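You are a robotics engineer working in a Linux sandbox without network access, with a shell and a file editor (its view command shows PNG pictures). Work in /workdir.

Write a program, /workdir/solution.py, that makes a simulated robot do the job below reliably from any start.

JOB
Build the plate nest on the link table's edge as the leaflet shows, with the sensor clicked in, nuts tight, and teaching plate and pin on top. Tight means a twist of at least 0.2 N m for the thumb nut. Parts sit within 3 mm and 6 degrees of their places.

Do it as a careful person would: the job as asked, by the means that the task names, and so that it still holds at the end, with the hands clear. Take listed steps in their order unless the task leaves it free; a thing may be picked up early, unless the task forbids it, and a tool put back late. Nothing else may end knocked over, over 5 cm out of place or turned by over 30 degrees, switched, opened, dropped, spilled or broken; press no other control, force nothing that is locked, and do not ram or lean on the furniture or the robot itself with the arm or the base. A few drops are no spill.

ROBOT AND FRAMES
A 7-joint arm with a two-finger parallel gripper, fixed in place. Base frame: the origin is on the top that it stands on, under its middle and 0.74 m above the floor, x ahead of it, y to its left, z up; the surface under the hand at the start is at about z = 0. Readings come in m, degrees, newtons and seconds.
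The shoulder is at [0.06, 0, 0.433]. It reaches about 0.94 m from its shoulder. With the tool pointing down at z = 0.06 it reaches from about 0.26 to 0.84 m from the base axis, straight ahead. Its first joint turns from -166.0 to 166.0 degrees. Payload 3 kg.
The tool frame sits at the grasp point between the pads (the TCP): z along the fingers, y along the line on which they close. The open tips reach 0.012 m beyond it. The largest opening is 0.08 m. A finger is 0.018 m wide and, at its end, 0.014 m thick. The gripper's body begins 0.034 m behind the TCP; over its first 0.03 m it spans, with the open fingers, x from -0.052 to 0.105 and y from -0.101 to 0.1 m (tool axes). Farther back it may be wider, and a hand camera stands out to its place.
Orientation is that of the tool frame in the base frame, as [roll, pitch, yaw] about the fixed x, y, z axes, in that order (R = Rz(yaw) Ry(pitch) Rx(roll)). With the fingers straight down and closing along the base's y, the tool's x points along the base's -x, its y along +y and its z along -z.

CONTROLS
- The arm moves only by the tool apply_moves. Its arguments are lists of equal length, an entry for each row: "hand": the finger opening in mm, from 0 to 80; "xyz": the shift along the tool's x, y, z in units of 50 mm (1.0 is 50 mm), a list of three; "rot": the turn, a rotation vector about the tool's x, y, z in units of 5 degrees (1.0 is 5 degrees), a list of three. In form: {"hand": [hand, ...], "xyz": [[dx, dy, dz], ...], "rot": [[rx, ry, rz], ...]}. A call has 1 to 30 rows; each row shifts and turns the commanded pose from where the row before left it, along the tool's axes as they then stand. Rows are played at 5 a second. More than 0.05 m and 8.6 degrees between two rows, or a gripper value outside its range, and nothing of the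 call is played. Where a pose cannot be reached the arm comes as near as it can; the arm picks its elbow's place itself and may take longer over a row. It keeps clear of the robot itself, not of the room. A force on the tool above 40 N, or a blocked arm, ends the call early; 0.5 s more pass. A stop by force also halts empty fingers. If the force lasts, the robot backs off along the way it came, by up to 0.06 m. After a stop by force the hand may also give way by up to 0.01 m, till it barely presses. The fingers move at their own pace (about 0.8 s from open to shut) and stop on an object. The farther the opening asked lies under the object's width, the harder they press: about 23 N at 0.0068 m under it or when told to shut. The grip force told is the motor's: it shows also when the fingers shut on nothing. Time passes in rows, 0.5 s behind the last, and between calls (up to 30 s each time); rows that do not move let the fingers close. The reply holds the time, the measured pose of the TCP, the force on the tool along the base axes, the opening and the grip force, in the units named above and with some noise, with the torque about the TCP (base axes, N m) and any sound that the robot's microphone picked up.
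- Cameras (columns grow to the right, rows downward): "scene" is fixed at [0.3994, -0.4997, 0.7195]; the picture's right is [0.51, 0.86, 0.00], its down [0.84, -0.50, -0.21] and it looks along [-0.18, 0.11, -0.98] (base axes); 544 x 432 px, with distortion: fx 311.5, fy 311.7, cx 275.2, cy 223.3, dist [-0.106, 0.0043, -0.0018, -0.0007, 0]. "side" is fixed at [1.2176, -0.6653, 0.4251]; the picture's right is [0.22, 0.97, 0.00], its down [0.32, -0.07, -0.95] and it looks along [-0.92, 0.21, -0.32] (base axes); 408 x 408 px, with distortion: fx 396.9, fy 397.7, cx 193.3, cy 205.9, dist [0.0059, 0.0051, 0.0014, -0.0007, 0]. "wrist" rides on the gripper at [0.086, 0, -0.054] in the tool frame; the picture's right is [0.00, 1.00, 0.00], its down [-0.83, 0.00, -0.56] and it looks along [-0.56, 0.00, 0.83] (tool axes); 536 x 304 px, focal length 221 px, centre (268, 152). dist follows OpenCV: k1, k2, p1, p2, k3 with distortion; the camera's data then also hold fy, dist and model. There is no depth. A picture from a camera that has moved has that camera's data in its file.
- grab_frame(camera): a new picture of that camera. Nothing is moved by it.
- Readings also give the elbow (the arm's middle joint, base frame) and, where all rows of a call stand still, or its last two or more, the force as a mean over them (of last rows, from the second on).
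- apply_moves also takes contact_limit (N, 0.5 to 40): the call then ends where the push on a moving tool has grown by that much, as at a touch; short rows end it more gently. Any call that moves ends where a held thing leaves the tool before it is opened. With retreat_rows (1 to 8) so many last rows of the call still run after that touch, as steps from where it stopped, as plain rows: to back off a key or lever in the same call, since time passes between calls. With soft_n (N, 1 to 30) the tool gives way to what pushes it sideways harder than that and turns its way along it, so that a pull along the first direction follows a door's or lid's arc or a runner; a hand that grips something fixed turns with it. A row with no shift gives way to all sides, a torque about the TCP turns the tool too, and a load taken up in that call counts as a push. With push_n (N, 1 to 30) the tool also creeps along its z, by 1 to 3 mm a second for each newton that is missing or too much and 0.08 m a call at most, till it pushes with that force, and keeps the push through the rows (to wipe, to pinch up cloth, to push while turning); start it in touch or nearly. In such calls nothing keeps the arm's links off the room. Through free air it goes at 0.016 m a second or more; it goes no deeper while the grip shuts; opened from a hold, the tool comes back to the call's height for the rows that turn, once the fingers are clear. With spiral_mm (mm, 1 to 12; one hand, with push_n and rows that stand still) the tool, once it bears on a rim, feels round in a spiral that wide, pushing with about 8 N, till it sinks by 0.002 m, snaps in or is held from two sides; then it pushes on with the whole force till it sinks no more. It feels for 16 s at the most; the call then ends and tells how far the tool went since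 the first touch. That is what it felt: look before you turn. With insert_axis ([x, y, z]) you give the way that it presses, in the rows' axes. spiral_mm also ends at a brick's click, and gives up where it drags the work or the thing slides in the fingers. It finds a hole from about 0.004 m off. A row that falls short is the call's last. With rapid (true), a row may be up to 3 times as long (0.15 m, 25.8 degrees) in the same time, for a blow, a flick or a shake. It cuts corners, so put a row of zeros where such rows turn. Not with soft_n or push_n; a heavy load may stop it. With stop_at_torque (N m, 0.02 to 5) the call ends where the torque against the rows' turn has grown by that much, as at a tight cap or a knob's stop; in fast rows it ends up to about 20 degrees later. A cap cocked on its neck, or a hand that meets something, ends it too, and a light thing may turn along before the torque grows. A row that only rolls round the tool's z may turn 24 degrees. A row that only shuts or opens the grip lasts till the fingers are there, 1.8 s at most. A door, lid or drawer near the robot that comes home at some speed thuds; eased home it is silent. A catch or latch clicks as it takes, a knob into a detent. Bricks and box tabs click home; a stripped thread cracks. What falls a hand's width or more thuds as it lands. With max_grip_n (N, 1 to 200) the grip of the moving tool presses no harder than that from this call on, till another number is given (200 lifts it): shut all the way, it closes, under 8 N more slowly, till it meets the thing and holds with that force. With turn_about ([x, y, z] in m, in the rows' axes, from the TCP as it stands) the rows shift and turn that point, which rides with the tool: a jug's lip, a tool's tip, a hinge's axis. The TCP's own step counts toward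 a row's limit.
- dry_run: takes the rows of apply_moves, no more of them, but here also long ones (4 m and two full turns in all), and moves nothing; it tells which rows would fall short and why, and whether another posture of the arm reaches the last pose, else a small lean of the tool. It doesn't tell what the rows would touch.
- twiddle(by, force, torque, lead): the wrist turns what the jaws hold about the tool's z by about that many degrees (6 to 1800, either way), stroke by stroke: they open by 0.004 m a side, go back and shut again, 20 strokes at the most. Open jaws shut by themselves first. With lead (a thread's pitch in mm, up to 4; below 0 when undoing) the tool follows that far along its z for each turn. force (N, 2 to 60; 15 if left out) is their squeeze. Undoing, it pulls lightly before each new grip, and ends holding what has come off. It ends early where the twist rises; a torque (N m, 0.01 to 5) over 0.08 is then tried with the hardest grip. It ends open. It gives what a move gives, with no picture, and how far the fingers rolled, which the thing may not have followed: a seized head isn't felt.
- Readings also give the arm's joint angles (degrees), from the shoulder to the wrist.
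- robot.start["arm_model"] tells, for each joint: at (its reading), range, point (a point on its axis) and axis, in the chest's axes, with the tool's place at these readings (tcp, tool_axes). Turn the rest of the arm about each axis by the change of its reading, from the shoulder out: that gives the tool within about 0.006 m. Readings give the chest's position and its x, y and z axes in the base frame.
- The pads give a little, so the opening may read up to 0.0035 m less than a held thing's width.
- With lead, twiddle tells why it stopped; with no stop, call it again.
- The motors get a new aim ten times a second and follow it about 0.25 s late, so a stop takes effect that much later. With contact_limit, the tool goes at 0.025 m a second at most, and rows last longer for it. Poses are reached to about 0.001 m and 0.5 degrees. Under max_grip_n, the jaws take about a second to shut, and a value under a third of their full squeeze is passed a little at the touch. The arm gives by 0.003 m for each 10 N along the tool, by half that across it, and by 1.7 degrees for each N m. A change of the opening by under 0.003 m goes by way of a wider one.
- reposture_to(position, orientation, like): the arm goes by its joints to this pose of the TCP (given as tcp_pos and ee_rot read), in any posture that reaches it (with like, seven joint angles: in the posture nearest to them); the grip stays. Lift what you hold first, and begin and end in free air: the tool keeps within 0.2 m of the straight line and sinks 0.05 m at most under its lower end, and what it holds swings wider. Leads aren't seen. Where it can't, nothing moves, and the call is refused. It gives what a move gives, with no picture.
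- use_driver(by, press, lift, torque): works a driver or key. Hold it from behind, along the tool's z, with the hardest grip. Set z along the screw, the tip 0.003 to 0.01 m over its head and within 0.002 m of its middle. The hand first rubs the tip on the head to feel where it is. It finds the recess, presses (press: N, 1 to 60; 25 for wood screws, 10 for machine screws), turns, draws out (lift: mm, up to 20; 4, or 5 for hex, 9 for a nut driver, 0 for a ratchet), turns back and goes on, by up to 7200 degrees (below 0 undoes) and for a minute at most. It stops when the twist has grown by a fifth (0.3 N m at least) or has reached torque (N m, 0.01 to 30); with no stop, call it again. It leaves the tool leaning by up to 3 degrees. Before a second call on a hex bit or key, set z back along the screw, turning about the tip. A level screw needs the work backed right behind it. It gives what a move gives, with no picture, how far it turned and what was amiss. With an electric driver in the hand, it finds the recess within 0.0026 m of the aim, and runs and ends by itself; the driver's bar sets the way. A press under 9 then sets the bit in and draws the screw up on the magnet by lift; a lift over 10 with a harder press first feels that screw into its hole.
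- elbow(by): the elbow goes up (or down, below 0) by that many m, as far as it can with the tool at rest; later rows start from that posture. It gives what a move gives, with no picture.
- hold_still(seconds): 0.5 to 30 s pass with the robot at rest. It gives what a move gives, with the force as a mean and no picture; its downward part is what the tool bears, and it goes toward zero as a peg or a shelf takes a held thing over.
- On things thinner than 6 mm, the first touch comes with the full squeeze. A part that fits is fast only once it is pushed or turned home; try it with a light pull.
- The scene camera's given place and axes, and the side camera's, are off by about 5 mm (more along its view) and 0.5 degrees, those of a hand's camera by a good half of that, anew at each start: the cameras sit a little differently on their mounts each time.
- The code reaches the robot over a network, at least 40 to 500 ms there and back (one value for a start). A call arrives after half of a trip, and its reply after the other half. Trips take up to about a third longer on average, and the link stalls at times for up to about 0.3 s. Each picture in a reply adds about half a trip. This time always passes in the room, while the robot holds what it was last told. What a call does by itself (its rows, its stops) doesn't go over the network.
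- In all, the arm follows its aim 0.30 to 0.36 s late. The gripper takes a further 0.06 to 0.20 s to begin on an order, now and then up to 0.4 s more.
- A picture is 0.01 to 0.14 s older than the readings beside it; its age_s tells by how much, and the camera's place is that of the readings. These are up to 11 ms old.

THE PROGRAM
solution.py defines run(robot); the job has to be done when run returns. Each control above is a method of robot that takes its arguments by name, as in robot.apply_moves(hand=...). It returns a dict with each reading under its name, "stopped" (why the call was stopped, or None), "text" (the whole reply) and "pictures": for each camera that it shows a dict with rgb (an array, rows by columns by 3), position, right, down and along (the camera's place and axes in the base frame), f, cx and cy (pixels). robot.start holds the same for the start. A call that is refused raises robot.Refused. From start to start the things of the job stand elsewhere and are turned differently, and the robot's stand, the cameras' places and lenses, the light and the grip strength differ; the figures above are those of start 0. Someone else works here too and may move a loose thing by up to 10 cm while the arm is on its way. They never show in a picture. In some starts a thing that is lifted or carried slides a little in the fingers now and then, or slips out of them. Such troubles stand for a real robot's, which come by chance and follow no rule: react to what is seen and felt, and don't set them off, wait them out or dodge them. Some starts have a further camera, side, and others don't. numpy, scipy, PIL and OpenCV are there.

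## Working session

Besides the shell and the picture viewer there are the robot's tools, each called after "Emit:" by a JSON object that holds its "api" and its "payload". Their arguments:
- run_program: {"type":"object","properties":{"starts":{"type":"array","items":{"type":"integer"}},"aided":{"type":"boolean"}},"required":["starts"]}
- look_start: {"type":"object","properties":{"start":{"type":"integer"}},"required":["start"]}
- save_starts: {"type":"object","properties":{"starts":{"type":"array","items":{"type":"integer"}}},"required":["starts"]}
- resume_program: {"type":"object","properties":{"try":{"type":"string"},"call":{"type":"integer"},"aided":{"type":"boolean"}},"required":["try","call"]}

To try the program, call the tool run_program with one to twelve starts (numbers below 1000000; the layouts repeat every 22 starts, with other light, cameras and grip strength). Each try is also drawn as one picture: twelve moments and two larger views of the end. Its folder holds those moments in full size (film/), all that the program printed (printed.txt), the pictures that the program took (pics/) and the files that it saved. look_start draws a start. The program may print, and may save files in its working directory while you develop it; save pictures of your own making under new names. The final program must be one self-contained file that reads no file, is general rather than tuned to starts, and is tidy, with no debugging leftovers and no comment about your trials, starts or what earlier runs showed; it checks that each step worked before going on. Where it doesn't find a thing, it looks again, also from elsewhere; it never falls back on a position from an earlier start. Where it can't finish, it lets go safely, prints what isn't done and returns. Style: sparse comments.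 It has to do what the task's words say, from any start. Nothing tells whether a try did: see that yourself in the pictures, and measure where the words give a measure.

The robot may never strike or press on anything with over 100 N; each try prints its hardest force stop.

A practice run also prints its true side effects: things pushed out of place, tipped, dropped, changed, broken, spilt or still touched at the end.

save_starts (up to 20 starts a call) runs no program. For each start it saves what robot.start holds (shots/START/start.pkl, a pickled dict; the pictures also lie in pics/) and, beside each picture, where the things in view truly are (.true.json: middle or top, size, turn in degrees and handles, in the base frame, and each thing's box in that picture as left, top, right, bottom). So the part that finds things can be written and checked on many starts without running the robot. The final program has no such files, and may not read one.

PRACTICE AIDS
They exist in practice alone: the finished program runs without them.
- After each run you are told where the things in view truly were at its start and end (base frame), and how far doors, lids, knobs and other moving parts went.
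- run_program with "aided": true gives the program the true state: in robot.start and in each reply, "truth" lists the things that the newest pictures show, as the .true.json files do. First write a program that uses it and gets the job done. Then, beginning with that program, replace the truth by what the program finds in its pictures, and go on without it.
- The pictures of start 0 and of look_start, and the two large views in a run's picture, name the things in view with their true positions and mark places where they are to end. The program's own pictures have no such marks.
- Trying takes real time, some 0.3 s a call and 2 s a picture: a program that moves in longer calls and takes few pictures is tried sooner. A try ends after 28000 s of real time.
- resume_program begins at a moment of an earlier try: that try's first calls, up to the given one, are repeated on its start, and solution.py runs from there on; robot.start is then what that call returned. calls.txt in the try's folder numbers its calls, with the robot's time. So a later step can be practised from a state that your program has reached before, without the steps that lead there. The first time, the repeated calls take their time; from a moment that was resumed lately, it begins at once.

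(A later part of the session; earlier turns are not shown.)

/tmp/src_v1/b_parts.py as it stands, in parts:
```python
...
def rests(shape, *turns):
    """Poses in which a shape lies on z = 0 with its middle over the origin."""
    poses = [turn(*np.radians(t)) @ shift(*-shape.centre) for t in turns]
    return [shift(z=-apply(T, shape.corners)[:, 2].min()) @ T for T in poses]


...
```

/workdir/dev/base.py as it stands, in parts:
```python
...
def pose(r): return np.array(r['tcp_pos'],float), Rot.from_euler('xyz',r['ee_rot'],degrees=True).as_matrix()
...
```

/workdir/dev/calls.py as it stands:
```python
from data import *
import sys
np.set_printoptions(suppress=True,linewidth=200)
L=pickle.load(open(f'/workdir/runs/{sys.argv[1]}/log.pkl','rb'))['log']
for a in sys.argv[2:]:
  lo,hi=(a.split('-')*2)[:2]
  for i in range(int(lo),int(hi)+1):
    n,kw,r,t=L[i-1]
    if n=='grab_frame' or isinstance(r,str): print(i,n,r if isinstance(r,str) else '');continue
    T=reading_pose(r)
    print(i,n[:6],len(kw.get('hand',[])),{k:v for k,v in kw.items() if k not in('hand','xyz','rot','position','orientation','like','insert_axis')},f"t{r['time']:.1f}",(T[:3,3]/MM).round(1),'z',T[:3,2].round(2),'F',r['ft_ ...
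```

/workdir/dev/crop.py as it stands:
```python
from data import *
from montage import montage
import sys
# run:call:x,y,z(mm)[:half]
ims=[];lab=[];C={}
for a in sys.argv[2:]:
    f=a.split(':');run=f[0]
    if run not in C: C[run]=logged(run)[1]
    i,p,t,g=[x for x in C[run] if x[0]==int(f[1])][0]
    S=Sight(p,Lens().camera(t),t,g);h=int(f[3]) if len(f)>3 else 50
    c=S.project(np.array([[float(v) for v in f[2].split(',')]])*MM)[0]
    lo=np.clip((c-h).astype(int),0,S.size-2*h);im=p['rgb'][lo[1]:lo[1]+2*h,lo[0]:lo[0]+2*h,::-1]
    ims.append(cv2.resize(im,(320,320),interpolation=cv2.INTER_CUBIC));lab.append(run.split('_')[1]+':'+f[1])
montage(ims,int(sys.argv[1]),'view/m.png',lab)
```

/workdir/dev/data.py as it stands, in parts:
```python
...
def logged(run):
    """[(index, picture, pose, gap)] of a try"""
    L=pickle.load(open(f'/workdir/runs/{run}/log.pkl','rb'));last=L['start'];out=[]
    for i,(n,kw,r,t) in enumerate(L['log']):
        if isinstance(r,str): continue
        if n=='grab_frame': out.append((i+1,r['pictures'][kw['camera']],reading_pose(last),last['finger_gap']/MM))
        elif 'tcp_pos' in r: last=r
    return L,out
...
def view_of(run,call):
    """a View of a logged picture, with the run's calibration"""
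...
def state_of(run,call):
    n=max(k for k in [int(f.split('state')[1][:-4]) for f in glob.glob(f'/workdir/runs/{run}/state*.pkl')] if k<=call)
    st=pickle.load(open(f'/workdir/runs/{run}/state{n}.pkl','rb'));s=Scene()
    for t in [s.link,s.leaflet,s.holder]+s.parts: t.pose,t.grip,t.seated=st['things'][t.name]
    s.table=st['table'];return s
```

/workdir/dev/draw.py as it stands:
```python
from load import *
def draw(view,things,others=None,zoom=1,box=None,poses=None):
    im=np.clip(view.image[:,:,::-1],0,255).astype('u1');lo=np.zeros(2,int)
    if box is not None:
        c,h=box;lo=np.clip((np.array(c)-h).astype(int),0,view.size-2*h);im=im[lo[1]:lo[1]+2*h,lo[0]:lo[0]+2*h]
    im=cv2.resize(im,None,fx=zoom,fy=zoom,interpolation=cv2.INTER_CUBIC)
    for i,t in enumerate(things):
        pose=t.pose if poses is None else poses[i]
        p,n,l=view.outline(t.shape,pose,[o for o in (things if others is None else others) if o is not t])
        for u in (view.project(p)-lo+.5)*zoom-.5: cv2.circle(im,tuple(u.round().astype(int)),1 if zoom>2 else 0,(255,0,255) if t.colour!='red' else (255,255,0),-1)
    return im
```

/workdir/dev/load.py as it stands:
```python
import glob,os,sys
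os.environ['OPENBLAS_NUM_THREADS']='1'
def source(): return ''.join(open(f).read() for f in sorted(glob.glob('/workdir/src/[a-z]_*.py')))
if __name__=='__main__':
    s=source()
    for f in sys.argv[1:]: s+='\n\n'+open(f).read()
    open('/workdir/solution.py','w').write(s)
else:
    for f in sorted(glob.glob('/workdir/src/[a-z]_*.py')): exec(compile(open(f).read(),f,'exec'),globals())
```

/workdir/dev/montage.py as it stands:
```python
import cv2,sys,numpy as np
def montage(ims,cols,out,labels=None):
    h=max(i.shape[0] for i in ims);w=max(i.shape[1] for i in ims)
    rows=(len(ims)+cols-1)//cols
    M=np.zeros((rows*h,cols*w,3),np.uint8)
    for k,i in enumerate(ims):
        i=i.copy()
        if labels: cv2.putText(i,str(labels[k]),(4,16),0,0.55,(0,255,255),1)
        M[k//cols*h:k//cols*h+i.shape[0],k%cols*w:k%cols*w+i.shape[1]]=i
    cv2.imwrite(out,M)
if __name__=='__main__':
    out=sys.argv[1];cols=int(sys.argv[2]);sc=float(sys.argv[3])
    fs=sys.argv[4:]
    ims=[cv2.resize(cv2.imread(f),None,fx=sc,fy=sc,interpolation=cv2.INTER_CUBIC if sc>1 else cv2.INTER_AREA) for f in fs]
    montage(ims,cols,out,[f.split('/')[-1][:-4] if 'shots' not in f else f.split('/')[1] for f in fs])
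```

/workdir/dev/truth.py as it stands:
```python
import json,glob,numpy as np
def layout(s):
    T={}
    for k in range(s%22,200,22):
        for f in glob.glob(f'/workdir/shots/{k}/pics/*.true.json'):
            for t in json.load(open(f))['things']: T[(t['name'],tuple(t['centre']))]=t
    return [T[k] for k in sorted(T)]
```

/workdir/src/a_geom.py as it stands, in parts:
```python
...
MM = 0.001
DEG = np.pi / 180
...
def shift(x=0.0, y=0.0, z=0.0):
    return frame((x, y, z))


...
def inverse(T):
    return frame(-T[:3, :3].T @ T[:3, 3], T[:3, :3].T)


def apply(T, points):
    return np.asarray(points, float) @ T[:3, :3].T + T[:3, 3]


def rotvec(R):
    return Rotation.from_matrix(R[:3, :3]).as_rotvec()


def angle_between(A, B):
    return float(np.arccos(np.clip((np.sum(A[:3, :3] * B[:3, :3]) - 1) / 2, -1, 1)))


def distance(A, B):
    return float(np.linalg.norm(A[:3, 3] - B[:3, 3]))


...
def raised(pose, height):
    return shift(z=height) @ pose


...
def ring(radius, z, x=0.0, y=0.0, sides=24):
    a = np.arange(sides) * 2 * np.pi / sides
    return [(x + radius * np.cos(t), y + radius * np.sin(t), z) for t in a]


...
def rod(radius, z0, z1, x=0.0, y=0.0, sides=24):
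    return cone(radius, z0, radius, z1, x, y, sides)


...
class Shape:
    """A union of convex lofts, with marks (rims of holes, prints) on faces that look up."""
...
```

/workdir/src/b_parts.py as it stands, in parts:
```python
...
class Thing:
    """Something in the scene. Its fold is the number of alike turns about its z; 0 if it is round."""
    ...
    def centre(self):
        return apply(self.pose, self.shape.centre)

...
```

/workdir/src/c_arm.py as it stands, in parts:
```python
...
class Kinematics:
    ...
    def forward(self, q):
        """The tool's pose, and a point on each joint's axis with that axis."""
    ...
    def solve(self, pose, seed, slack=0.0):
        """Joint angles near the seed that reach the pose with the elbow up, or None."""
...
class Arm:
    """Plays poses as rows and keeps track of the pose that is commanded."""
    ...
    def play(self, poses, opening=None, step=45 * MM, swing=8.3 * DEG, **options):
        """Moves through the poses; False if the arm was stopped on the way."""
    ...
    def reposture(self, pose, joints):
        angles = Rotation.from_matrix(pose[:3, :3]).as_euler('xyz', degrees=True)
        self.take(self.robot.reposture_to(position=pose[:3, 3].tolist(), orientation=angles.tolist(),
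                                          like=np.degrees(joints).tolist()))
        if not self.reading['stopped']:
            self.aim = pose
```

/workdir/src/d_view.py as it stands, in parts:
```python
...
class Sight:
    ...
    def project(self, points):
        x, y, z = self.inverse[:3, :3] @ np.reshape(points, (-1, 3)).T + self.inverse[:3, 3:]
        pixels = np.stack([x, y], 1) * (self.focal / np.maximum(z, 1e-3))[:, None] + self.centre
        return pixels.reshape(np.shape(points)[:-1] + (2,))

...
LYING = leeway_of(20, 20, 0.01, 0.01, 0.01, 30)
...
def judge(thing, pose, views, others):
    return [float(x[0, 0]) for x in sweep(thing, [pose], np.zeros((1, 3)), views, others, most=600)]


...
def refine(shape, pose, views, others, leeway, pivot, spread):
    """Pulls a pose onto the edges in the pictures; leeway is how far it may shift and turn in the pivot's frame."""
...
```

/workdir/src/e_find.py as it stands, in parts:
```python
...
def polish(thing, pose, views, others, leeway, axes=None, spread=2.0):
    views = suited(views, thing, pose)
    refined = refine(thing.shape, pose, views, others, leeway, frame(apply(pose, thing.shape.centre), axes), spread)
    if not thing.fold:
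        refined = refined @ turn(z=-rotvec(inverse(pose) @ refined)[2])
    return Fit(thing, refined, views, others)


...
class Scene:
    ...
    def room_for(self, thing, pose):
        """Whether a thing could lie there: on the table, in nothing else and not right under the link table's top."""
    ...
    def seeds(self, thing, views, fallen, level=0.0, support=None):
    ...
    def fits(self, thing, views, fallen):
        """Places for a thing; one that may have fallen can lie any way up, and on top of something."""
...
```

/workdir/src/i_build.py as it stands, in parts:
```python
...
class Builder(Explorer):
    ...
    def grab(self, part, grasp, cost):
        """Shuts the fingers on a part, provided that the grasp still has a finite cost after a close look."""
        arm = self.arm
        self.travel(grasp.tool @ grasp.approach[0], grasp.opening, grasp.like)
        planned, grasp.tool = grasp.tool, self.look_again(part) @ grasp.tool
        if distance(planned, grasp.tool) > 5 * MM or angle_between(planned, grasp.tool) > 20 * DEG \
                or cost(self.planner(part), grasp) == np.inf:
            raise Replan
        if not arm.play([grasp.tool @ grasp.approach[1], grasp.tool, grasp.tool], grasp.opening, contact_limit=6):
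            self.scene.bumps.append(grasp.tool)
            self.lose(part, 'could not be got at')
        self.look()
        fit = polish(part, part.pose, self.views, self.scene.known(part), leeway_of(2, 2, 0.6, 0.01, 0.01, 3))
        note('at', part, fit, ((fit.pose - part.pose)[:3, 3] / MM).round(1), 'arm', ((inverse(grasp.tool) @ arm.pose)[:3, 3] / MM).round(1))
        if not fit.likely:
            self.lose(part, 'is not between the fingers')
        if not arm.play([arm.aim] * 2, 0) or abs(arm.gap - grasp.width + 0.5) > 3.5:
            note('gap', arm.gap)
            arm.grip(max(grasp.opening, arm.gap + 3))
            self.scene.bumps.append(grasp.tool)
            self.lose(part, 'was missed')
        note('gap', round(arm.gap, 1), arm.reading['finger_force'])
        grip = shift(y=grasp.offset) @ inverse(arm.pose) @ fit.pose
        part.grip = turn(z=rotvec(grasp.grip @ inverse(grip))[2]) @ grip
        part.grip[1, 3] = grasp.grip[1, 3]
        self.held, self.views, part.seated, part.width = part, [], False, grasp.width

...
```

```bash
cd /workdir; grep -n "second nut\|TROUBLE\|GONE\|OUT" runs/019_start38/notes.txt | cut -c1-190; echo; grep -v " turn " runs/019_start62/notes.txt | tail -n 32 | cut -c1-190
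```

```text
23:[33] second nut e0.62 c0.46 px426 at [ 349.6 -488.1    0. ] up1.00
87:[155] PLAN second nut 6.2 ((37, 0), 0.0)
88:[159] hover second nut e0.63 c0.28 px134 at [ 349.5 -488.3    0. ] up1.00 [-0.3  0.1 -0. ]
89:[159] TROUBLE the second nut is not where it was
90:[159] second nut None
91:[162] second nut e0.63 c0.44 px201 at [ 349.6 -488.4    0. ] up1.00
92:[164] second nut e0.61 c0.65 px380 at [ 349.7 -488.3    0. ] up1.00
93:[164] PLAN second nut 6.2 ((30, -6), 0.0)
94:[168] hover second nut e0.65 c0.19 px123 at [ 349.5 -488.2    0. ] up1.00 [-0.2  0.1 -0. ]
95:[168] TROUBLE the second nut is not where it was
96:[168] second nut None
97:[171] second nut e0.62 c0.17 px175 at [ 349.7 -488.2   -0. ] up1.00
98:[173] second nut e0.59 c0.52 px354 at [ 349.6 -488.2   -0. ] up1.00
99:[173] PLAN second nut 6.0 ((30, -6), 0.0)
100:[177] hover second nut e0.64 c0.28 px129 at [ 349.3 -488.2   -0. ] up1.00 [-0.2 -0.   0. ]
101:[177] TROUBLE the second nut is not where it was
102:[177] second nut None
103:[180] second nut None
104:[182] second nut None
105:[184] second nut None
106:[187] second nut None
107:[189] second nut None
108:[192] second nut None
109:[195] second nut None
110:[197] second nut None
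111:[202] second nut None
112:[207] second nut None
113:[209] second nut None
114:[211] second nut None
115:[214] second nut None

[52] at spacer e0.74 c0.99 px1351 at [ 7.580e+02 -2.444e+02 -7.000e-01] up1.00 [ 0.4 -0.2 -0.7] arm [0.8 1.5 0.5]
[53] gap 43.7 36.6
[57] grip  e0.61 [-0.2, 0.0, -0.1, 0.0, 0.2, -0.3] e0.60 [-0.2, 0.0, 0.0, 0.0, 0.1, -0.2] e0.61 [-0.2, 0.0, -0.1, 0.1, 0.2, -0.3]
[57] base link table e0.64 c0.91 px830 at [ 5.303e+02 -1.774e+02 -4.000e-01] up1.00 [ 0.1 -0.5 -0.4]
[59] STOP apply_moves stopped in row 4: it sank and bears again, or is held from two sides; the commanded pose is now the measured one
[59] press [-0.3  0.3 -0.4] []
[62] seat spacer e0.74 c0.94 px483 at [ 529.6 -176.9   51.6] up1.00 [-0.6 -0.1 -0.2] 0.3 proud e0.22 [-0.1 -0.1  2.2]
[62] PLAN deck 0.7 ((0, 0), 0.0)
[66] hover deck e0.69 c0.52 px1564 at [ 703.2 -404.8   -0. ] up1.00 [ 0.5 -0.8 -0. ]
[68] at deck e0.76 c0.53 px3739 at [ 7.031e+02 -4.046e+02 -5.000e-01] up1.00 [-0.1  0.2 -0.5] arm [ 0.3  1.6 -0.2]
[69] gap 49.9 36.6
[74] grip  e0.64 [0.1, 0.1, 0.0, -0.1, -0.0, -0.1] e0.64 [0.1, 0.1, 0.1, -0.1, -0.0, -0.1] e0.64 [0.1, 0.1, 0.1, -0.1, -0.0, -0.1]
[74] base link table e0.82 c0.86 px209 at [ 5.297e+02 -1.770e+02 -5.000e-01] up1.00 [-0.5 -0.1 -0.5]
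[76] STOP apply_moves stopped in row 4: the held thing left the tool; the commanded pose is now the measured one
[76] press [-0.3 -0.2 11.2] []
[76] TROUBLE the deck has left the fingers
[80] seat deck e0.70 c0.76 px796 at [ 530.1 -177.5   69.8] up1.00 [-0.2 -0.6  0. ] 0.2 proud e0.70 [-0.2 -0.7  0.1]
[80] in seat? e0.70 c0.76 px796 at [ 530.1 -177.5   69.8] up1.00
[80] deck None
[82] deck None
[84] deck None
[86] deck None
[88] deck None
[90] deck None
[93] deck None
[95] deck None
[98] deck None
[101] deck None
[103] deck None
[105] deck None
[108] deck None
[112] deck None
```

```bash
cd /workdir; grep -n "" runs/019_start64/notes.txt | grep -B22 "338\] TROUBLE" | cut -c1-190; python3 dev/calls.py 019_start64 325-341 355-372; python3 dev/crop.py 4 019_start38:159:350,-488,8:50 019_start38:168:350,-488,8:50 019_start38:171:350,-488,8:50 019_start38:173:350,-488,8:50 019_start64:341:424,134,8:60 019_start64:346:424,134,8:50 019_start64:364:465,120,8:50 019_start64:366:465,120,8:70
```

```text
157:[296] seat second black guide e0.61 c0.97 px288 at [460.6 333.   67.8] up1.00 [-0.3  0.2  0.1] 0.5 proud e0.60 [-0.3  0.1  0.2]
158:[296] PLAN third black guide 2.8 ((20, 0), 0.0)
159:[299] hover third black guide e0.63 c0.97 px347 at [766.2 392.4   0. ] up1.00 [-0.   0.3  0. ]
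160:[301] at third black guide e0.56 c0.99 px975 at [ 7.662e+02  3.924e+02 -1.000e-01] up1.00 [ 0.   0.1 -0.1] arm [ 0.1 -0.7 -0.2]
161:[302] gap 21.8 24.3
162:[308] grip  e0.48 [0.1, 0.0, -0.0, -0.3, 0.2, 0.1] e0.30 [-1.0, -0.0, 1.2, 0.4, -0.7, 0.4] e0.49 [-0.1, -0.1, 0.1, 0.1, 0.4, 0.9]
163:[308] base deck e0.83 c0.63 px1018 at [388.6 317.9  69.5] up1.00 [-0.5 -0.2 -0.3]
164:[310] STOP apply_moves stopped in row 4: it sank and bears again, or is held from two sides; the commanded pose is now the measured one
165:[310] press [-0.5 -0.   0.6] []
166:[313] seat third black guide e0.59 c0.97 px362 at [373.5 246.2  67.8] up1.00 [-0.4 -0.1  0.2] 1.0 proud e0.60 [-0.6 -0.1  1. ]
167:[313] PLAN plate 0.4 ((0, 0), 0.0)
168:[318] hover plate e0.61 c0.97 px953 at [510.8 584.3  -0. ] up1.00 [-0.3  0.4 -0. ]
169:[320] at plate e0.66 c0.98 px2313 at [ 5.104e+02  5.842e+02 -2.000e-01] up1.00 [-0.4 -0.  -0.2] arm [-0.8  0.3  1.2]
170:[321] gap 26.9 24.5
171:[325] grip  e0.74 [0.2, -0.1, -0.1, -0.1, -0.2, 0.1] e0.51 [0.1, 0.1, 0.5, -0.4, 0.6, -0.1] e0.74 [0.2, -0.1, -0.1, -0.1, -0.2, 0.1]
172:[325] base deck e0.45 c0.00 px393 at [388.8 317.6  70. ] up1.00 [-0.3 -0.4  0.3]
173:[327] press [-0.6 -1.  -0.5] []
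174:[330] seat plate e0.57 c0.96 px978 at [389.1 317.8 100.4] up1.00 [ 0.  -0.3 -0.6] 0.2 proud e0.30 [-0.1 -0.2  1.5]
175:[330] PLAN pin 0.5 ((0, 0), 0.0)
176:[334] hover pin e0.51 c0.52 px135 at [430.1 126.8   0. ] up1.00 [ 0.2  0.  -0. ]
177:[336] at pin e0.66 c0.58 px406 at [4.302e+02 1.269e+02 4.000e-01] up1.00 [0.1 0.1 0.4] arm [ 0.1 -0.5 -0.1]
178:[337] gap 15.2 24.2
179:[338] TROUBLE the pin has left the fingers
325 grab_frame 
326 apply_ 4 {} t749.9 [389.2 318.7 136.1] z [ 0.   -0.01 -1.  ] F [-0.6, -0.1, -2.6] T [-0.02, 0.03, 0.0] gap 26.9  
327 apply_ 4 {'push_n': 11, 'spiral_mm': 4} t768.2 [388.8 317.7 122.7] z [-0. -0. -1.] F [1.8, 0.8, 4.5] T [-0.01, 0.08, -0.22] gap 26.9  
328 apply_ 1 {} t769.9 [388.7 317.6 122.8] z [-0. -0. -1.] F [0.3, 0.2, -0.2] T [0.04, 0.0, -0.05] gap 36.3  
329 apply_ 4 {} t771.5 [387.9 317.4 176.4] z [-0. -0. -1.] F [0.6, -0.7, 0.0] T [0.01, 0.02, -0.03] gap 36.3  
330 grab_frame 
331 apply_ 1 {} t775.6 [386.8 317.5 173.2] z [-0. -0. -1.] F [0.7, -0.3, -0.1] T [0.01, -0.02, -0.02] gap 30.1  
332 repost 0 {} t777.3 [430.1 126.6 120. ] z [ 0. -0. -1.] F [0.0, -0.4, 0.2] T [0.03, 0.01, 0.02] gap 30.1  
333 apply_ 3 {} t778.8 [429.9 126.6  97.3] z [ 0. -0. -1.] F [-0.2, 0.7, 0.1] T [-0.01, 0.03, 0.01] gap 30.1  
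334 grab_frame 
335 apply_ 3 {'contact_limit': 6} t783.0 [430.5 126.4  32.4] z [ 0. -0. -1.] F [-0.2, 0.4, -0.6] T [0.02, -0.01, 0.0] gap 30.1  
336 grab_frame 
337 apply_ 2 {} t785.1 [430.4 126.4  32.4] z [ 0. -0. -1.] F [0.0, 0.0, -0.3] T [-0.01, 0.02, 0.01] gap 15.2  
338 apply_ 5 {} t787.0 [430.3 126.2  84.7] z [-0.  0. -1.] F [-0.3, 0.4, -0.2] T [0.0, 0.01, 0.01] gap 0.2  
339 apply_ 1 {} t789.1 [430.4 126.4  84.7] z [-0.  0. -1.] F [0.7, 0.2, 0.7] T [0.02, 0.02, 0.0] gap 80.0  
340 repost 0 {} t791.5 [431.9  80.9 323.2] z [ 0.01 -0.08 -1.  ] F [-0.5, -0.2, -0.3] T [0.0, -0.02, -0.01] gap 80.0  
341 grab_frame 
355 grab_frame 
356 apply_ 2 {'contact_limit': 5} t871.5 [479.5 139.9  24.7] z [ 0.24  0.25 -0.94] F [0.2, 0.1, -0.2] T [0.04, -0.02, -0.06] gap 14.8  
357 apply_ 8 {'contact_limit': 2.5} t873.9 [479.9 139.9  16.4] z [ 0.24  0.25 -0.94] F [0.1, -0.1, 0.1] T [-0.02, -0.03, -0.05] gap 14.8  stopped in row 8: the force on the tool changed by as much a
358 apply_ 1 {} t875.1 [479.9 139.9  16.3] z [ 0.24  0.25 -0.94] F [0.2, 0.9, -0.5] T [-0.05, 0.0, -0.03] gap 23.8  
359 apply_ 4 {} t876.8 [466.7 126.3  70.3] z [ 0.24  0.24 -0.94] F [0.1, 0.9, 0.9] T [0.0, 0.02, 0.0] gap 23.8  
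360 apply_ 2 {} t885.5 [466.3 126.3 119.2] z [ 0.25  0.25 -0.94] F [0.4, -0.2, -0.7] T [-0.02, -0.03, -0.04] gap 29.8  
361 repost 0 {} t887.5 [492.6 151.7  84.8] z [-0.12  0.   -0.99] F [0.1, 0.5, -0.1] T [0.01, -0.02, 0.02] gap 29.8  
362 repost 0 {} t889.4 [509.2 169.5 120.2] z [-0.35 -0.35 -0.87] F [-0.2, -0.5, 0.5] T [-0.02, -0.01, -0.03] gap 29.8  
363 apply_ 4 {} t891.1 [507.9 169.6  73.2] z [-0.35 -0.35 -0.87] F [-0.7, -1.0, -0.2] T [0.0, 0.01, 0.0] gap 29.8  
364 grab_frame 
365 apply_ 3 {'contact_limit': 6} t895.7 [489.  143.8  17.2] z [-0.36 -0.35 -0.87] F [0.8, -0.6, -0.4] T [-0.02, 0.0, 0.01] gap 29.8  
366 grab_frame 
367 apply_ 2 {} t898.0 [489.  143.8  17.2] z [-0.36 -0.35 -0.87] F [0.0, -0.6, 0.0] T [0.03, 0.01, -0.03] gap 14.8  
368 apply_ 5 {} t899.8 [489.2 143.5  69. ] z [-0.36 -0.35 -0.87] F [0.7, -0.6, -0.1] T [0.03, 0.01, -0.01] gap 14.8  
369 apply_ 3 {} t901.5 [489.6 143.7 190.6] z [-0.36 -0.35 -0.87] F [0.2, -0.9, 0.5] T [0.03, 0.01, 0.0] gap 14.8  
370 reposture_to it found no way there; nothing moved
371 grab_frame 
372 reposture_to it found no way there; nothing moved
```

View /workdir/view/m.png

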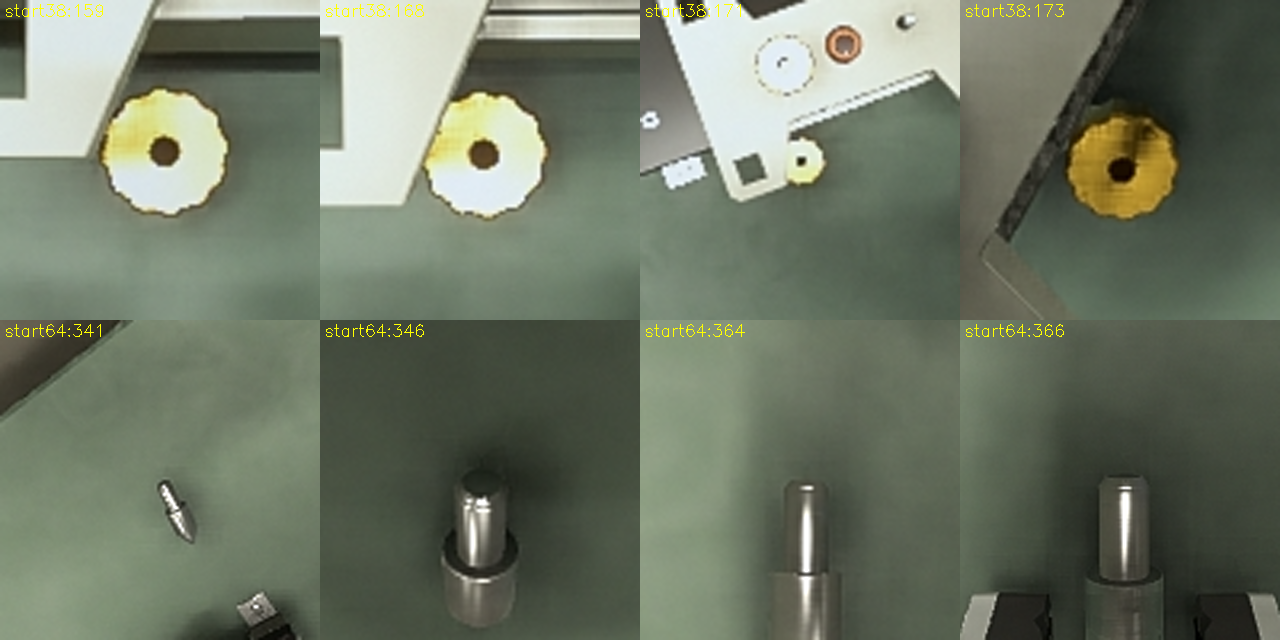

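```bash
cd /workdir; cat > dev/t19.py <<'E'
from data import *
for f in sorted(glob.glob('/workdir/runs/01[789]_*/log.pkl')):
    L=pickle.load(open(f,'rb'))['log'];run=f.split('/')[-2]
    notes=open(f.replace('log.pkl','notes.txt')).read().splitlines()
    prev=None;t0=None;held=0;n=0
    for i,(name,kw,r,t) in enumerate(L):
        if isinstance(r,str) or 'tcp_pos' not in r: continue
        if prev is not None:
            shut='hand' not in kw or kw['hand'][-1]==0
            if prev['finger_gap']>0.008 and prev['finger_force']>10 and shut and r['finger_gap']<0.004:
                print(run,i+1,name[:6],'gap',round(prev['finger_gap']/MM),'from',np.round(prev['tcp_pos'],3),'to',np.round(r['tcp_pos'],3),'held %.1f..%.1f'%(prev['time']-t0,r['time']-t0),r.get('heard',''),'grasp no',n)
            if r['finger_force']>10 and r['finger_gap']>.008 and not (prev['finger_force']>10): t0=r['time'];n+=1
        prev=r
    s=[l[:20] for l in notes if 'SLID' in l]
    if s: print(run,'slid',s)
E
python3 dev/t19.py
```

```text
017_start0 26 repost gap 26 from [ 0.366 -0.398  0.12 ] to [ 0.304 -0.539  0.12 ] held 3.5..6.6 thud grasp no 1
017_start0 364 apply_ gap 28 from [ 0.544 -0.298  0.023] to [ 0.542 -0.3    0.076] held 0.0..2.0  grasp no 29
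017_start0 slid ['[53] grip SLID e0.07']
017_start19 slid ['[45] grip SLID e0.15', '[93] grip SLID e0.38', '[165] grip SLID e0.1', '[334] grip SLID e0.1']
017_start3 slid ['[65] grip SLID e0.27', '[111] grip SLID e0.1', '[200] grip SLID e0.4']
017_start9 slid ['[29] grip SLID e0.24']
018_start22 30 apply_ gap 35 from [-0.025 -0.239  0.069] to [-0.042 -0.289  0.123] held 1.8..3.5  grasp no 1
018_start29 56 repost gap 43 from [ 0.791 -0.066  0.12 ] to [ 0.566 -0.072  0.128] held 3.3..6.3  grasp no 3
018_start31 278 repost gap 22 from [0.69  0.053 0.119] to [ 0.67  -0.117  0.127] held 2.8..6.6 thud grasp no 27
018_start33 slid ['[78] grip SLID e0.31']
018_start40 26 repost gap 33 from [ 0.696 -0.421  0.119] to [ 0.633 -0.436  0.121] held 3.9..6.6  grasp no 1
018_start42 77 apply_ gap 33 from [0.269 0.24  0.067] to [0.268 0.242 0.15 ] held 2.5..4.3  grasp no 3
019_start39 218 repost gap 21 from [ 0.356 -0.006  0.152] to [ 0.406 -0.078  0.151] held 3.8..7.7 thud grasp no 24
019_start39 233 repost gap 22 from [0.394 0.063 0.19 ] to [ 0.467 -0.039  0.192] held 4.2..7.4 thud grasp no 25
019_start39 249 repost gap 22 from [0.406 0.004 0.12 ] to [0.442 0.021 0.121] held 3.8..6.2 thud grasp no 26
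019_start39 slid ['[283] grip SLID e0.3']
019_start44 178 apply_ gap 25 from [ 0.202 -0.486  0.067] to [ 0.203 -0.484  0.121] held 2.0..3.4  grasp no 16
019_start44 slid ['[39] grip SLID e0.11']
019_start58 slid ['[71] grip SLID e0.08']
019_start62 76 apply_ gap 50 from [ 0.529 -0.176  0.109] to [ 0.529 -0.177  0.096] held 12.7..14.9  grasp no 4
019_start64 169 repost gap 26 from [0.573 0.283 0.12 ] to [0.415 0.338 0.126] held 3.2..5.7 thud grasp no 15
019_start64 338 apply_ gap 15 from [0.43  0.126 0.032] to [0.43  0.126 0.085] held 0.0..1.9  grasp no 31
019_start64 slid ['[52] grip SLID e0.06']
```

```bash
cd /workdir; cat > dev/t20.py <<'E'
from data import *
from draw import draw
from montage import montage
run='019_start44'
V=[view_of(run,c) for c in (186,189,191)]
U=[view_of(run,c) for c in (173,175)]
def nut(h,r,R=12.4,H=16.7):
    s=Shape([rod(R,h,H),rod(r,0,h)],[ring(3.1,H,sides=16)],2.0)
    return Thing('nut',s,'yellow',0,((180,0,0),))
best=[]
for h in (3.5,4,4.5,5,5.5):
  for r in (7.5,8,8.4,8.8):
    for R in (12.0,12.4):
      t=nut(h,r,R)
      f=polish(t,shift(.150,-.476,0)@t.rests[1],V,[],LYING,spread=3)
      best.append((f.edge,h,r,R,f))
for b in sorted(best,key=lambda b:-b[0])[:6]: print(b)
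e,h,r,R,f=max(best,key=lambda b:b[0]);t=nut(h,r,R);t.pose=f.pose
ims=[cv2.resize(draw(v,[t],zoom=6,box=(v.project(t.centre[None])[0],40)),(400,400)) for v in V]
montage(ims,3,'view/m.png')
for v in V+U:
    p=shift(.150,-.476,0) if v in V else shift(.2033,-.487,0)
    print([polish(t,p@r,[v],[],LYING,spread=3) for r in t.rests])
E
python3 dev/t20.py
cat > dev/t21.py <<'E'
from data import *
run='019_start64';s=state_of(run,341);v=view_of(run,341);pin=s.parts[-1];pin.pose=None
print([ (x/MM).round() for x in s.seeds(pin,[v],True)])
for f in sorted(s.fits(pin,[v],True),key=lambda f:-f.score)[:10]: print(f,s.room_for(pin,f.pose))
p=state_of(run,350).parts[-1].pose;print(p)
for views in ([v],[v.tints]):
    q=refine(pin.shape,p,views,[],LYING,shift(*apply(p,pin.shape.centre)),2);print(judge(pin,q,views,[]),judge(pin,p,views,[]))
L=pickle.load(open(f'runs/{run}/log.pkl','rb'))['log']
print(L[368][2]['joint angles'],L[369][1],L[371][1])
E
python3 dev/t21.py
```

```text
(0.48560022630172656, 3.5, 8, 12.4, e0.49 c0.99 px910 at [ 149.6 -478.2   16.7] up-1.00)
(0.47285786176717026, 4, 8, 12.4, e0.47 c0.99 px903 at [ 149.6 -478.2   16.7] up-1.00)
(0.4210300812193114, 3.5, 7.5, 12.4, e0.42 c0.99 px890 at [ 149.6 -478.    16.7] up-1.00)
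(0.41671338554531595, 4, 7.5, 12.4, e0.42 c0.99 px888 at [ 149.6 -478.1   16.7] up-1.00)
(0.40498759520380073, 3.5, 8, 12.0, e0.40 c0.99 px890 at [ 149.6 -478.    16.7] up-1.00)
(0.3754509032635516, 4.5, 7.5, 12.4, e0.38 c0.99 px887 at [ 149.6 -478.1   16.7] up-1.00)
[e0.59 c0.97 px185 at [ 147.8 -478.1   -0. ] up1.00, e0.51 c0.97 px254 at [ 149.2 -478.5   16.7] up-1.00]
[e0.40 c0.97 px200 at [ 150.2 -475.8   -0. ] up1.00, e0.44 c0.97 px281 at [ 149.5 -478.2   16.7] up-1.00]
[e0.32 c0.98 px295 at [ 150.8 -474.1   -0. ] up1.00, e0.50 c0.98 px375 at [ 149.7 -478.1   16.7] up-1.00]
[e0.46 c0.97 px195 at [ 203.4 -487.     0. ] up1.00, e0.18 c0.97 px272 at [ 204.1 -487.8   16.7] up-1.00]
[e0.43 c0.98 px299 at [ 203.3 -487.5    0. ] up1.00, e0.11 c0.91 px382 at [ 203.4 -486.8   16.7] up-1.00]
[array([425., 121.,   0.]), array([-190.,  271.,    0.]), array([404., 151.,   0.]), array([-37., 412.,   0.]), array([830., 637.,   0.]), array([491., 355.,   0.]), array([989., 580.,   0.]), array([947., 526.,   0.]), array([410., 142.,   0.]), array([311., 214.,   0.]), array([374., 238.,   0.]), array([125., 202.,   0.]), array([464., 325.,   0.]), array([143., 196.,   0.]), array([161., 109.,   0.]), array([-214.,  301.,    0.]), array([125.,  31.,   0.]), array([974., 556.,   0.])]
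e0.21 c0.88 px86 at [114.5  39.    7.9] up0.00 True
e0.22 c0.77 px72 at [968.9 545.3   7.9] up0.00 True
e0.20 c0.83 px46 at [1003.   589.6    7.9] up-0.00 True
e0.18 c0.84 px68 at [393.7 174.2   7.9] up0.00 True
e0.16 c0.88 px69 at [454.6 349.5   7.9] up0.00 True
e0.15 c0.87 px68 at [395.9 171.8   7.9] up-0.00 True
e0.16 c0.78 px78 at [266.4 268.9  52.7] up0.00 True
e0.12 c0.91 px53 at [470.6 357.5   7.9] up-0.00 True
e0.15 c0.77 px78 at [339.9 227.8   7.9] up-0.00 True
e0.18 c0.58 px69 at [961.2 545.4  -0. ] up1.00 True
NoneTraceback (most recent call last):
  File "/workdir/dev/t21.py", line 7, in <module>
    q=refine(pin.shape,p,views,[],LYING,shift(*apply(p,pin.shape.centre)),2);print(judge(pin,q,views,[]),judge(pin,p,views,[]))
                                               ~~~~~^^^^^^^^^^^^^^^^^^^^
  File "/workdir/src/a_geom.py", line 49, in apply
    return np.asarray(points, float) @ T[:3, :3].T + T[:3, 3]
                                       ~^^^^^^^^
TypeError: 'NoneType' object is not subscriptable
```

View /workdir/view/m.png

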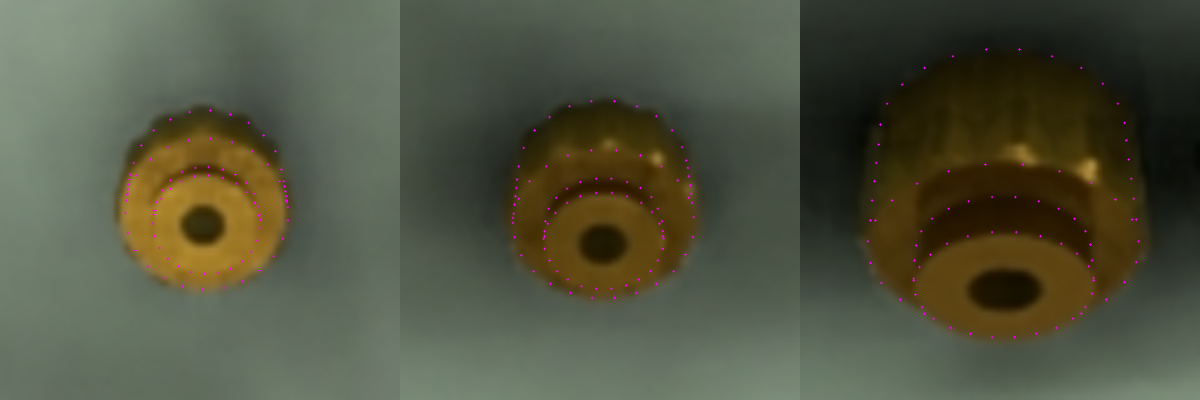

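```bash
cd /workdir; cat > dev/t21.py <<'E'
from data import *
from draw import draw
from montage import montage
run='019_start64';s=state_of(run,341);v=view_of(run,341);pin=s.parts[-1];pin.pose=None
V=[view_of(run,c) for c in (343,346,348)]
f=max(s.fits(pin,V,True),key=lambda f:f.score);p=f.pose;print(f)
ims=[]
for w in [v]+V:
  for views in ([w],[w.tints]):
    q=refine(pin.shape,p,views,[],LYING,shift(*apply(p,pin.shape.centre)),2);print(judge(pin,q,views,[]),judge(pin,p,views,[]))
    pin.pose=p
    ims.append(cv2.resize(draw(views[0],[pin],zoom=4,box=(w.project(pin.centre[None])[0],40)),(300,300)))
montage(ims,4,'view/m.png')
L=pickle.load(open(f'runs/{run}/log.pkl','rb'))['log']
print(L[368][2]['joint angles'],L[369][1],L[371][1])
E
python3 dev/t21.py
```

```text
e0.50 c0.83 px664 at [424.2 134.4   7.9] up-0.00
[0.054939678656736865, 0.8456838342039111, 85.47431566457938] [0.0346957938477287, 0.8492079951254414, 85.52008378000143]
[0.12798263075867614, 0.8730113706145127, 85.65231880126437] [0.0776677873097748, 0.8492079951254414, 85.52008378000143]
[0.15802435503222956, 0.7332559836268729, 149.48012324242802] [0.1668619383527048, 0.7367533863118347, 149.39622719914178]
[0.39872528720080275, 0.7301618975829188, 149.34400171671774] [0.39663202168668277, 0.7367533863118347, 149.39622719914178]
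[0.4284955749222237, 0.8008506820064559, 214.25478336724308] [0.4107182907377989, 0.8042674264599251, 214.35180842961375]
[0.5084338197467557, 0.8019200404322429, 214.23431796009956] [0.49381424712141764, 0.8042674264599251, 214.35180842961375]
[0.4815287829036104, 0.8660742930741074, 303.9797538366427] [0.4704047194221394, 0.86374386988786, 299.78864331189595]
[0.48712323025331766, 0.8638483324088264, 299.293728712382] [0.4738046924044785, 0.86374386988786, 299.78864331189595]
[22.0, 22.4, 0.3, 125.4, -12.6, 60.9, -13.5] {'position': [0.39746084724249325, 0.3132720754871393, 0.19], 'orientation': [179.78336835948227, 60.08758750148714, -30.078085676216354], 'like': [24.420061008663133, 31.10583905042101, 1.467452732485171, 120.44945386528502, 46.398395303476754, 77.71576719868447, -155.76895227633818]} {'position': [0.3976207160188939, 0.3129393502631805, 0.18441733791623569], 'orientation': [179.73606614514247, 60.814623997354516, -30.118567628584895], 'like': [24.220127715069655, 32.256707321837105, 1.4790470349657483, 119.82903654838961, 46.58590310605059, 78.07227280846486, -156.25326110970832]}
```

View /workdir/view/m.png

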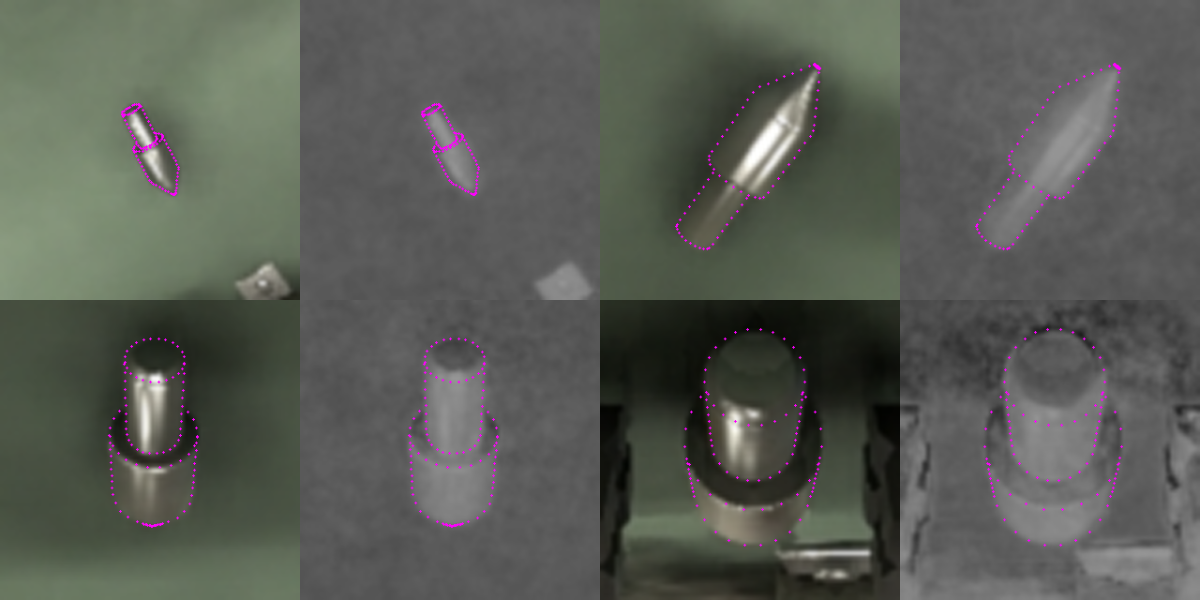

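```bash
cd /workdir; cat > dev/x_refuse.py <<'E'
def run(robot):
    arm=Arm(robot)
    print(robot.start['arm_model']['range'])
    q0=np.radians([22.0, 22.4, 0.3, 125.4, -12.6, 60.9, -13.5]);q1=np.radians([24.42,31.106,1.467,120.449,46.398,77.716,-155.769])
    arm.play([raised(arm.aim,max(0.42-arm.pose[2,3],0))])
    A=arm.model.forward(q0)[0];B=arm.model.forward(q1)[0]
    print([ (arm.model.forward(q0+(q1-q0)*t)[0][:3,3]/MM).round() for t in np.linspace(0,1,6)])
    T=raised(A,0.22);arm.reposture(T,arm.model.solve(T,q0));arm.play([A]);print(arm.reading['joint angles'])
    def dry(B):
        r=inverse(arm.aim)@B
        print(robot.dry_run(hand=[80],xyz=[(r[:3,3]/.05).tolist()],rot=[(rotvec(r)/5/DEG).tolist()])['text'][:900])
    dry(B)
    for t in (1,0.5,0.75,0.9,1):
        q=q0+(q1-q0)*t
        try: arm.reposture(arm.model.forward(q)[0],q);print(t,'ok',arm.reading['joint angles'],np.degrees(q).round())
        except robot.Refused as e: print(t,e)
    dry(B)
    arm.play([B]);print(distance(arm.pose,B),angle_between(arm.pose,B),arm.reading['text'][:700])
E
python3 dev/load.py dev/x_refuse.py dev/rec.py
```

```text
(no output)
```

Emit:
{"api": "run_program", "payload": {"starts": [64], "aided": true}}

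```text
start 64: the program ran to its end; ended at 20 s after 11 calls; force stops 0; side effects: none; picture: runs/020_start64/film.png
truly, at the start (base frame, m): height spacer middle [0.306, 0.08, 0.009], turned 66.0 degrees; nest deck middle [0.173, 0.24, 0.005], turned -38.0 degrees; corner guide middle [0.766, 0.392, 0.022], turned 99.0 degrees; corner guide middle [0.688, 0.329, 0.022], turned 166.0 degrees; corner guide middle [0.357, 0.459, 0.022], turned -13.0 degrees; corner guide middle [0.632, 0.296, 0.022], turned -91.0 degrees; teaching plate middle [0.511, 0.584, 0.015], turned -137.0 degrees; teaching pin middle [0.43, 0.127, 0.025], turned 165.0 degrees; plate sensor middle [0.493, 0.323, 0.018], turned -96.0 degrees; thumb nut middle [0.574, 0.283, 0.009], turned -7.0 degrees; thumb nut middle [0.396, 0.197, 0.009], turned 152.0 degrees; leaflet middle [0.171, 0.564, 0.133], turned 42.0 degrees
truly, at the end (base frame, m): height spacer middle [0.306, 0.08, 0.009], turned 66.0 degrees; nest deck middle [0.173, 0.24, 0.005], turned -38.0 degrees; corner guide middle [0.766, 0.392, 0.022], turned 99.0 degrees; corner guide middle [0.688, 0.329, 0.022], turned 166.0 degrees; corner guide middle [0.357, 0.459, 0.022], turned -13.0 degrees; corner guide middle [0.632, 0.296, 0.022], turned -91.0 degrees; teaching plate middle [0.511, 0.584, 0.015], turned -137.0 degrees; teaching pin middle [0.43, 0.127, 0.025], turned 165.0 degrees; plate sensor middle [0.493, 0.323, 0.018], turned -96.0 degrees; thumb nut middle [0.574, 0.283, 0.009], turned -7.0 degrees; thumb nut middle [0.396, 0.197, 0.009], turned 152.0 degrees; leaflet middle [0.171, 0.564, 0.133], turned 42.0 degrees; parts holder middle [0.658, 0.474, 0.01], turned 45.0 degrees
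[[-164.0, 164.0], [-99.0, 99.0], [-164.0, 164.0], [6.0, 174.0], [-164.0, 164.0], [-33.0, 179.0], [-209.0, 119.0]]
[array([489., 144., 191.]), array([463., 169., 182.]), array([439., 200., 177.]), array([419., 236., 177.]), array([405., 274., 181.]), array([397., 313., 190.])]
[21.8, 22.5, 0.4, 125.3, -12.6, 61.0, -13.7]
every row is in reach
1 ok [21.9, 31.0, 4.0, 120.7, 45.4, 76.9, -154.9] [  24.   31.    1.  120.   46.   78. -156.]
0.5 ok [22.6, 26.6, 1.5, 123.1, 16.6, 69.0, -84.3] [ 23.  27.   1. 123.  17.  69. -85.]
0.75 ok [21.6, 28.9, 3.5, 121.9, 30.5, 72.8, -119.7] [  24.   29.    1.  122.   32.   74. -120.]
0.9 ok [21.9, 30.1, 3.7, 121.2, 39.4, 75.2, -141.0] [  24.   30.    1.  121.   40.   76. -142.]
1 ok [22.3, 31.0, 3.7, 120.6, 45.5, 76.9, -155.4] [  24.   31.    1.  120.   46.   78. -156.]
every row is in reach
0.0002667936246290323 0.0022402993587437177 time: 19.9
tcp_pos: [0.3975, 0.313, 0.19]
ee_rot: [179.9, 60.0, -29.9]
ft_force: [0.6, -0.6, 0.0]
mean force: [-0.1, -0.38, 0.05]
wrist_torque: [0.01, 0.03, -0.02]
finger_gap: 0.0803
finger_force: 0.1
joint angles: [22.3, 31.0, 3.7, 120.6, 45.4, 77.0, -155.3]
elbow: [0.2739, 0.0935, 0.6637]
joints allow a turn about the tool's z of: [280.0, -110.0]
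chest position: [-0.0002, -0.0, 0.4331]
chest axes: [[1.0, 0.0, 0.0], [0.0, 1.0, 0.0], [0.0, 0.0, 1.0]]
cpu 2 real 36 calls 11
```

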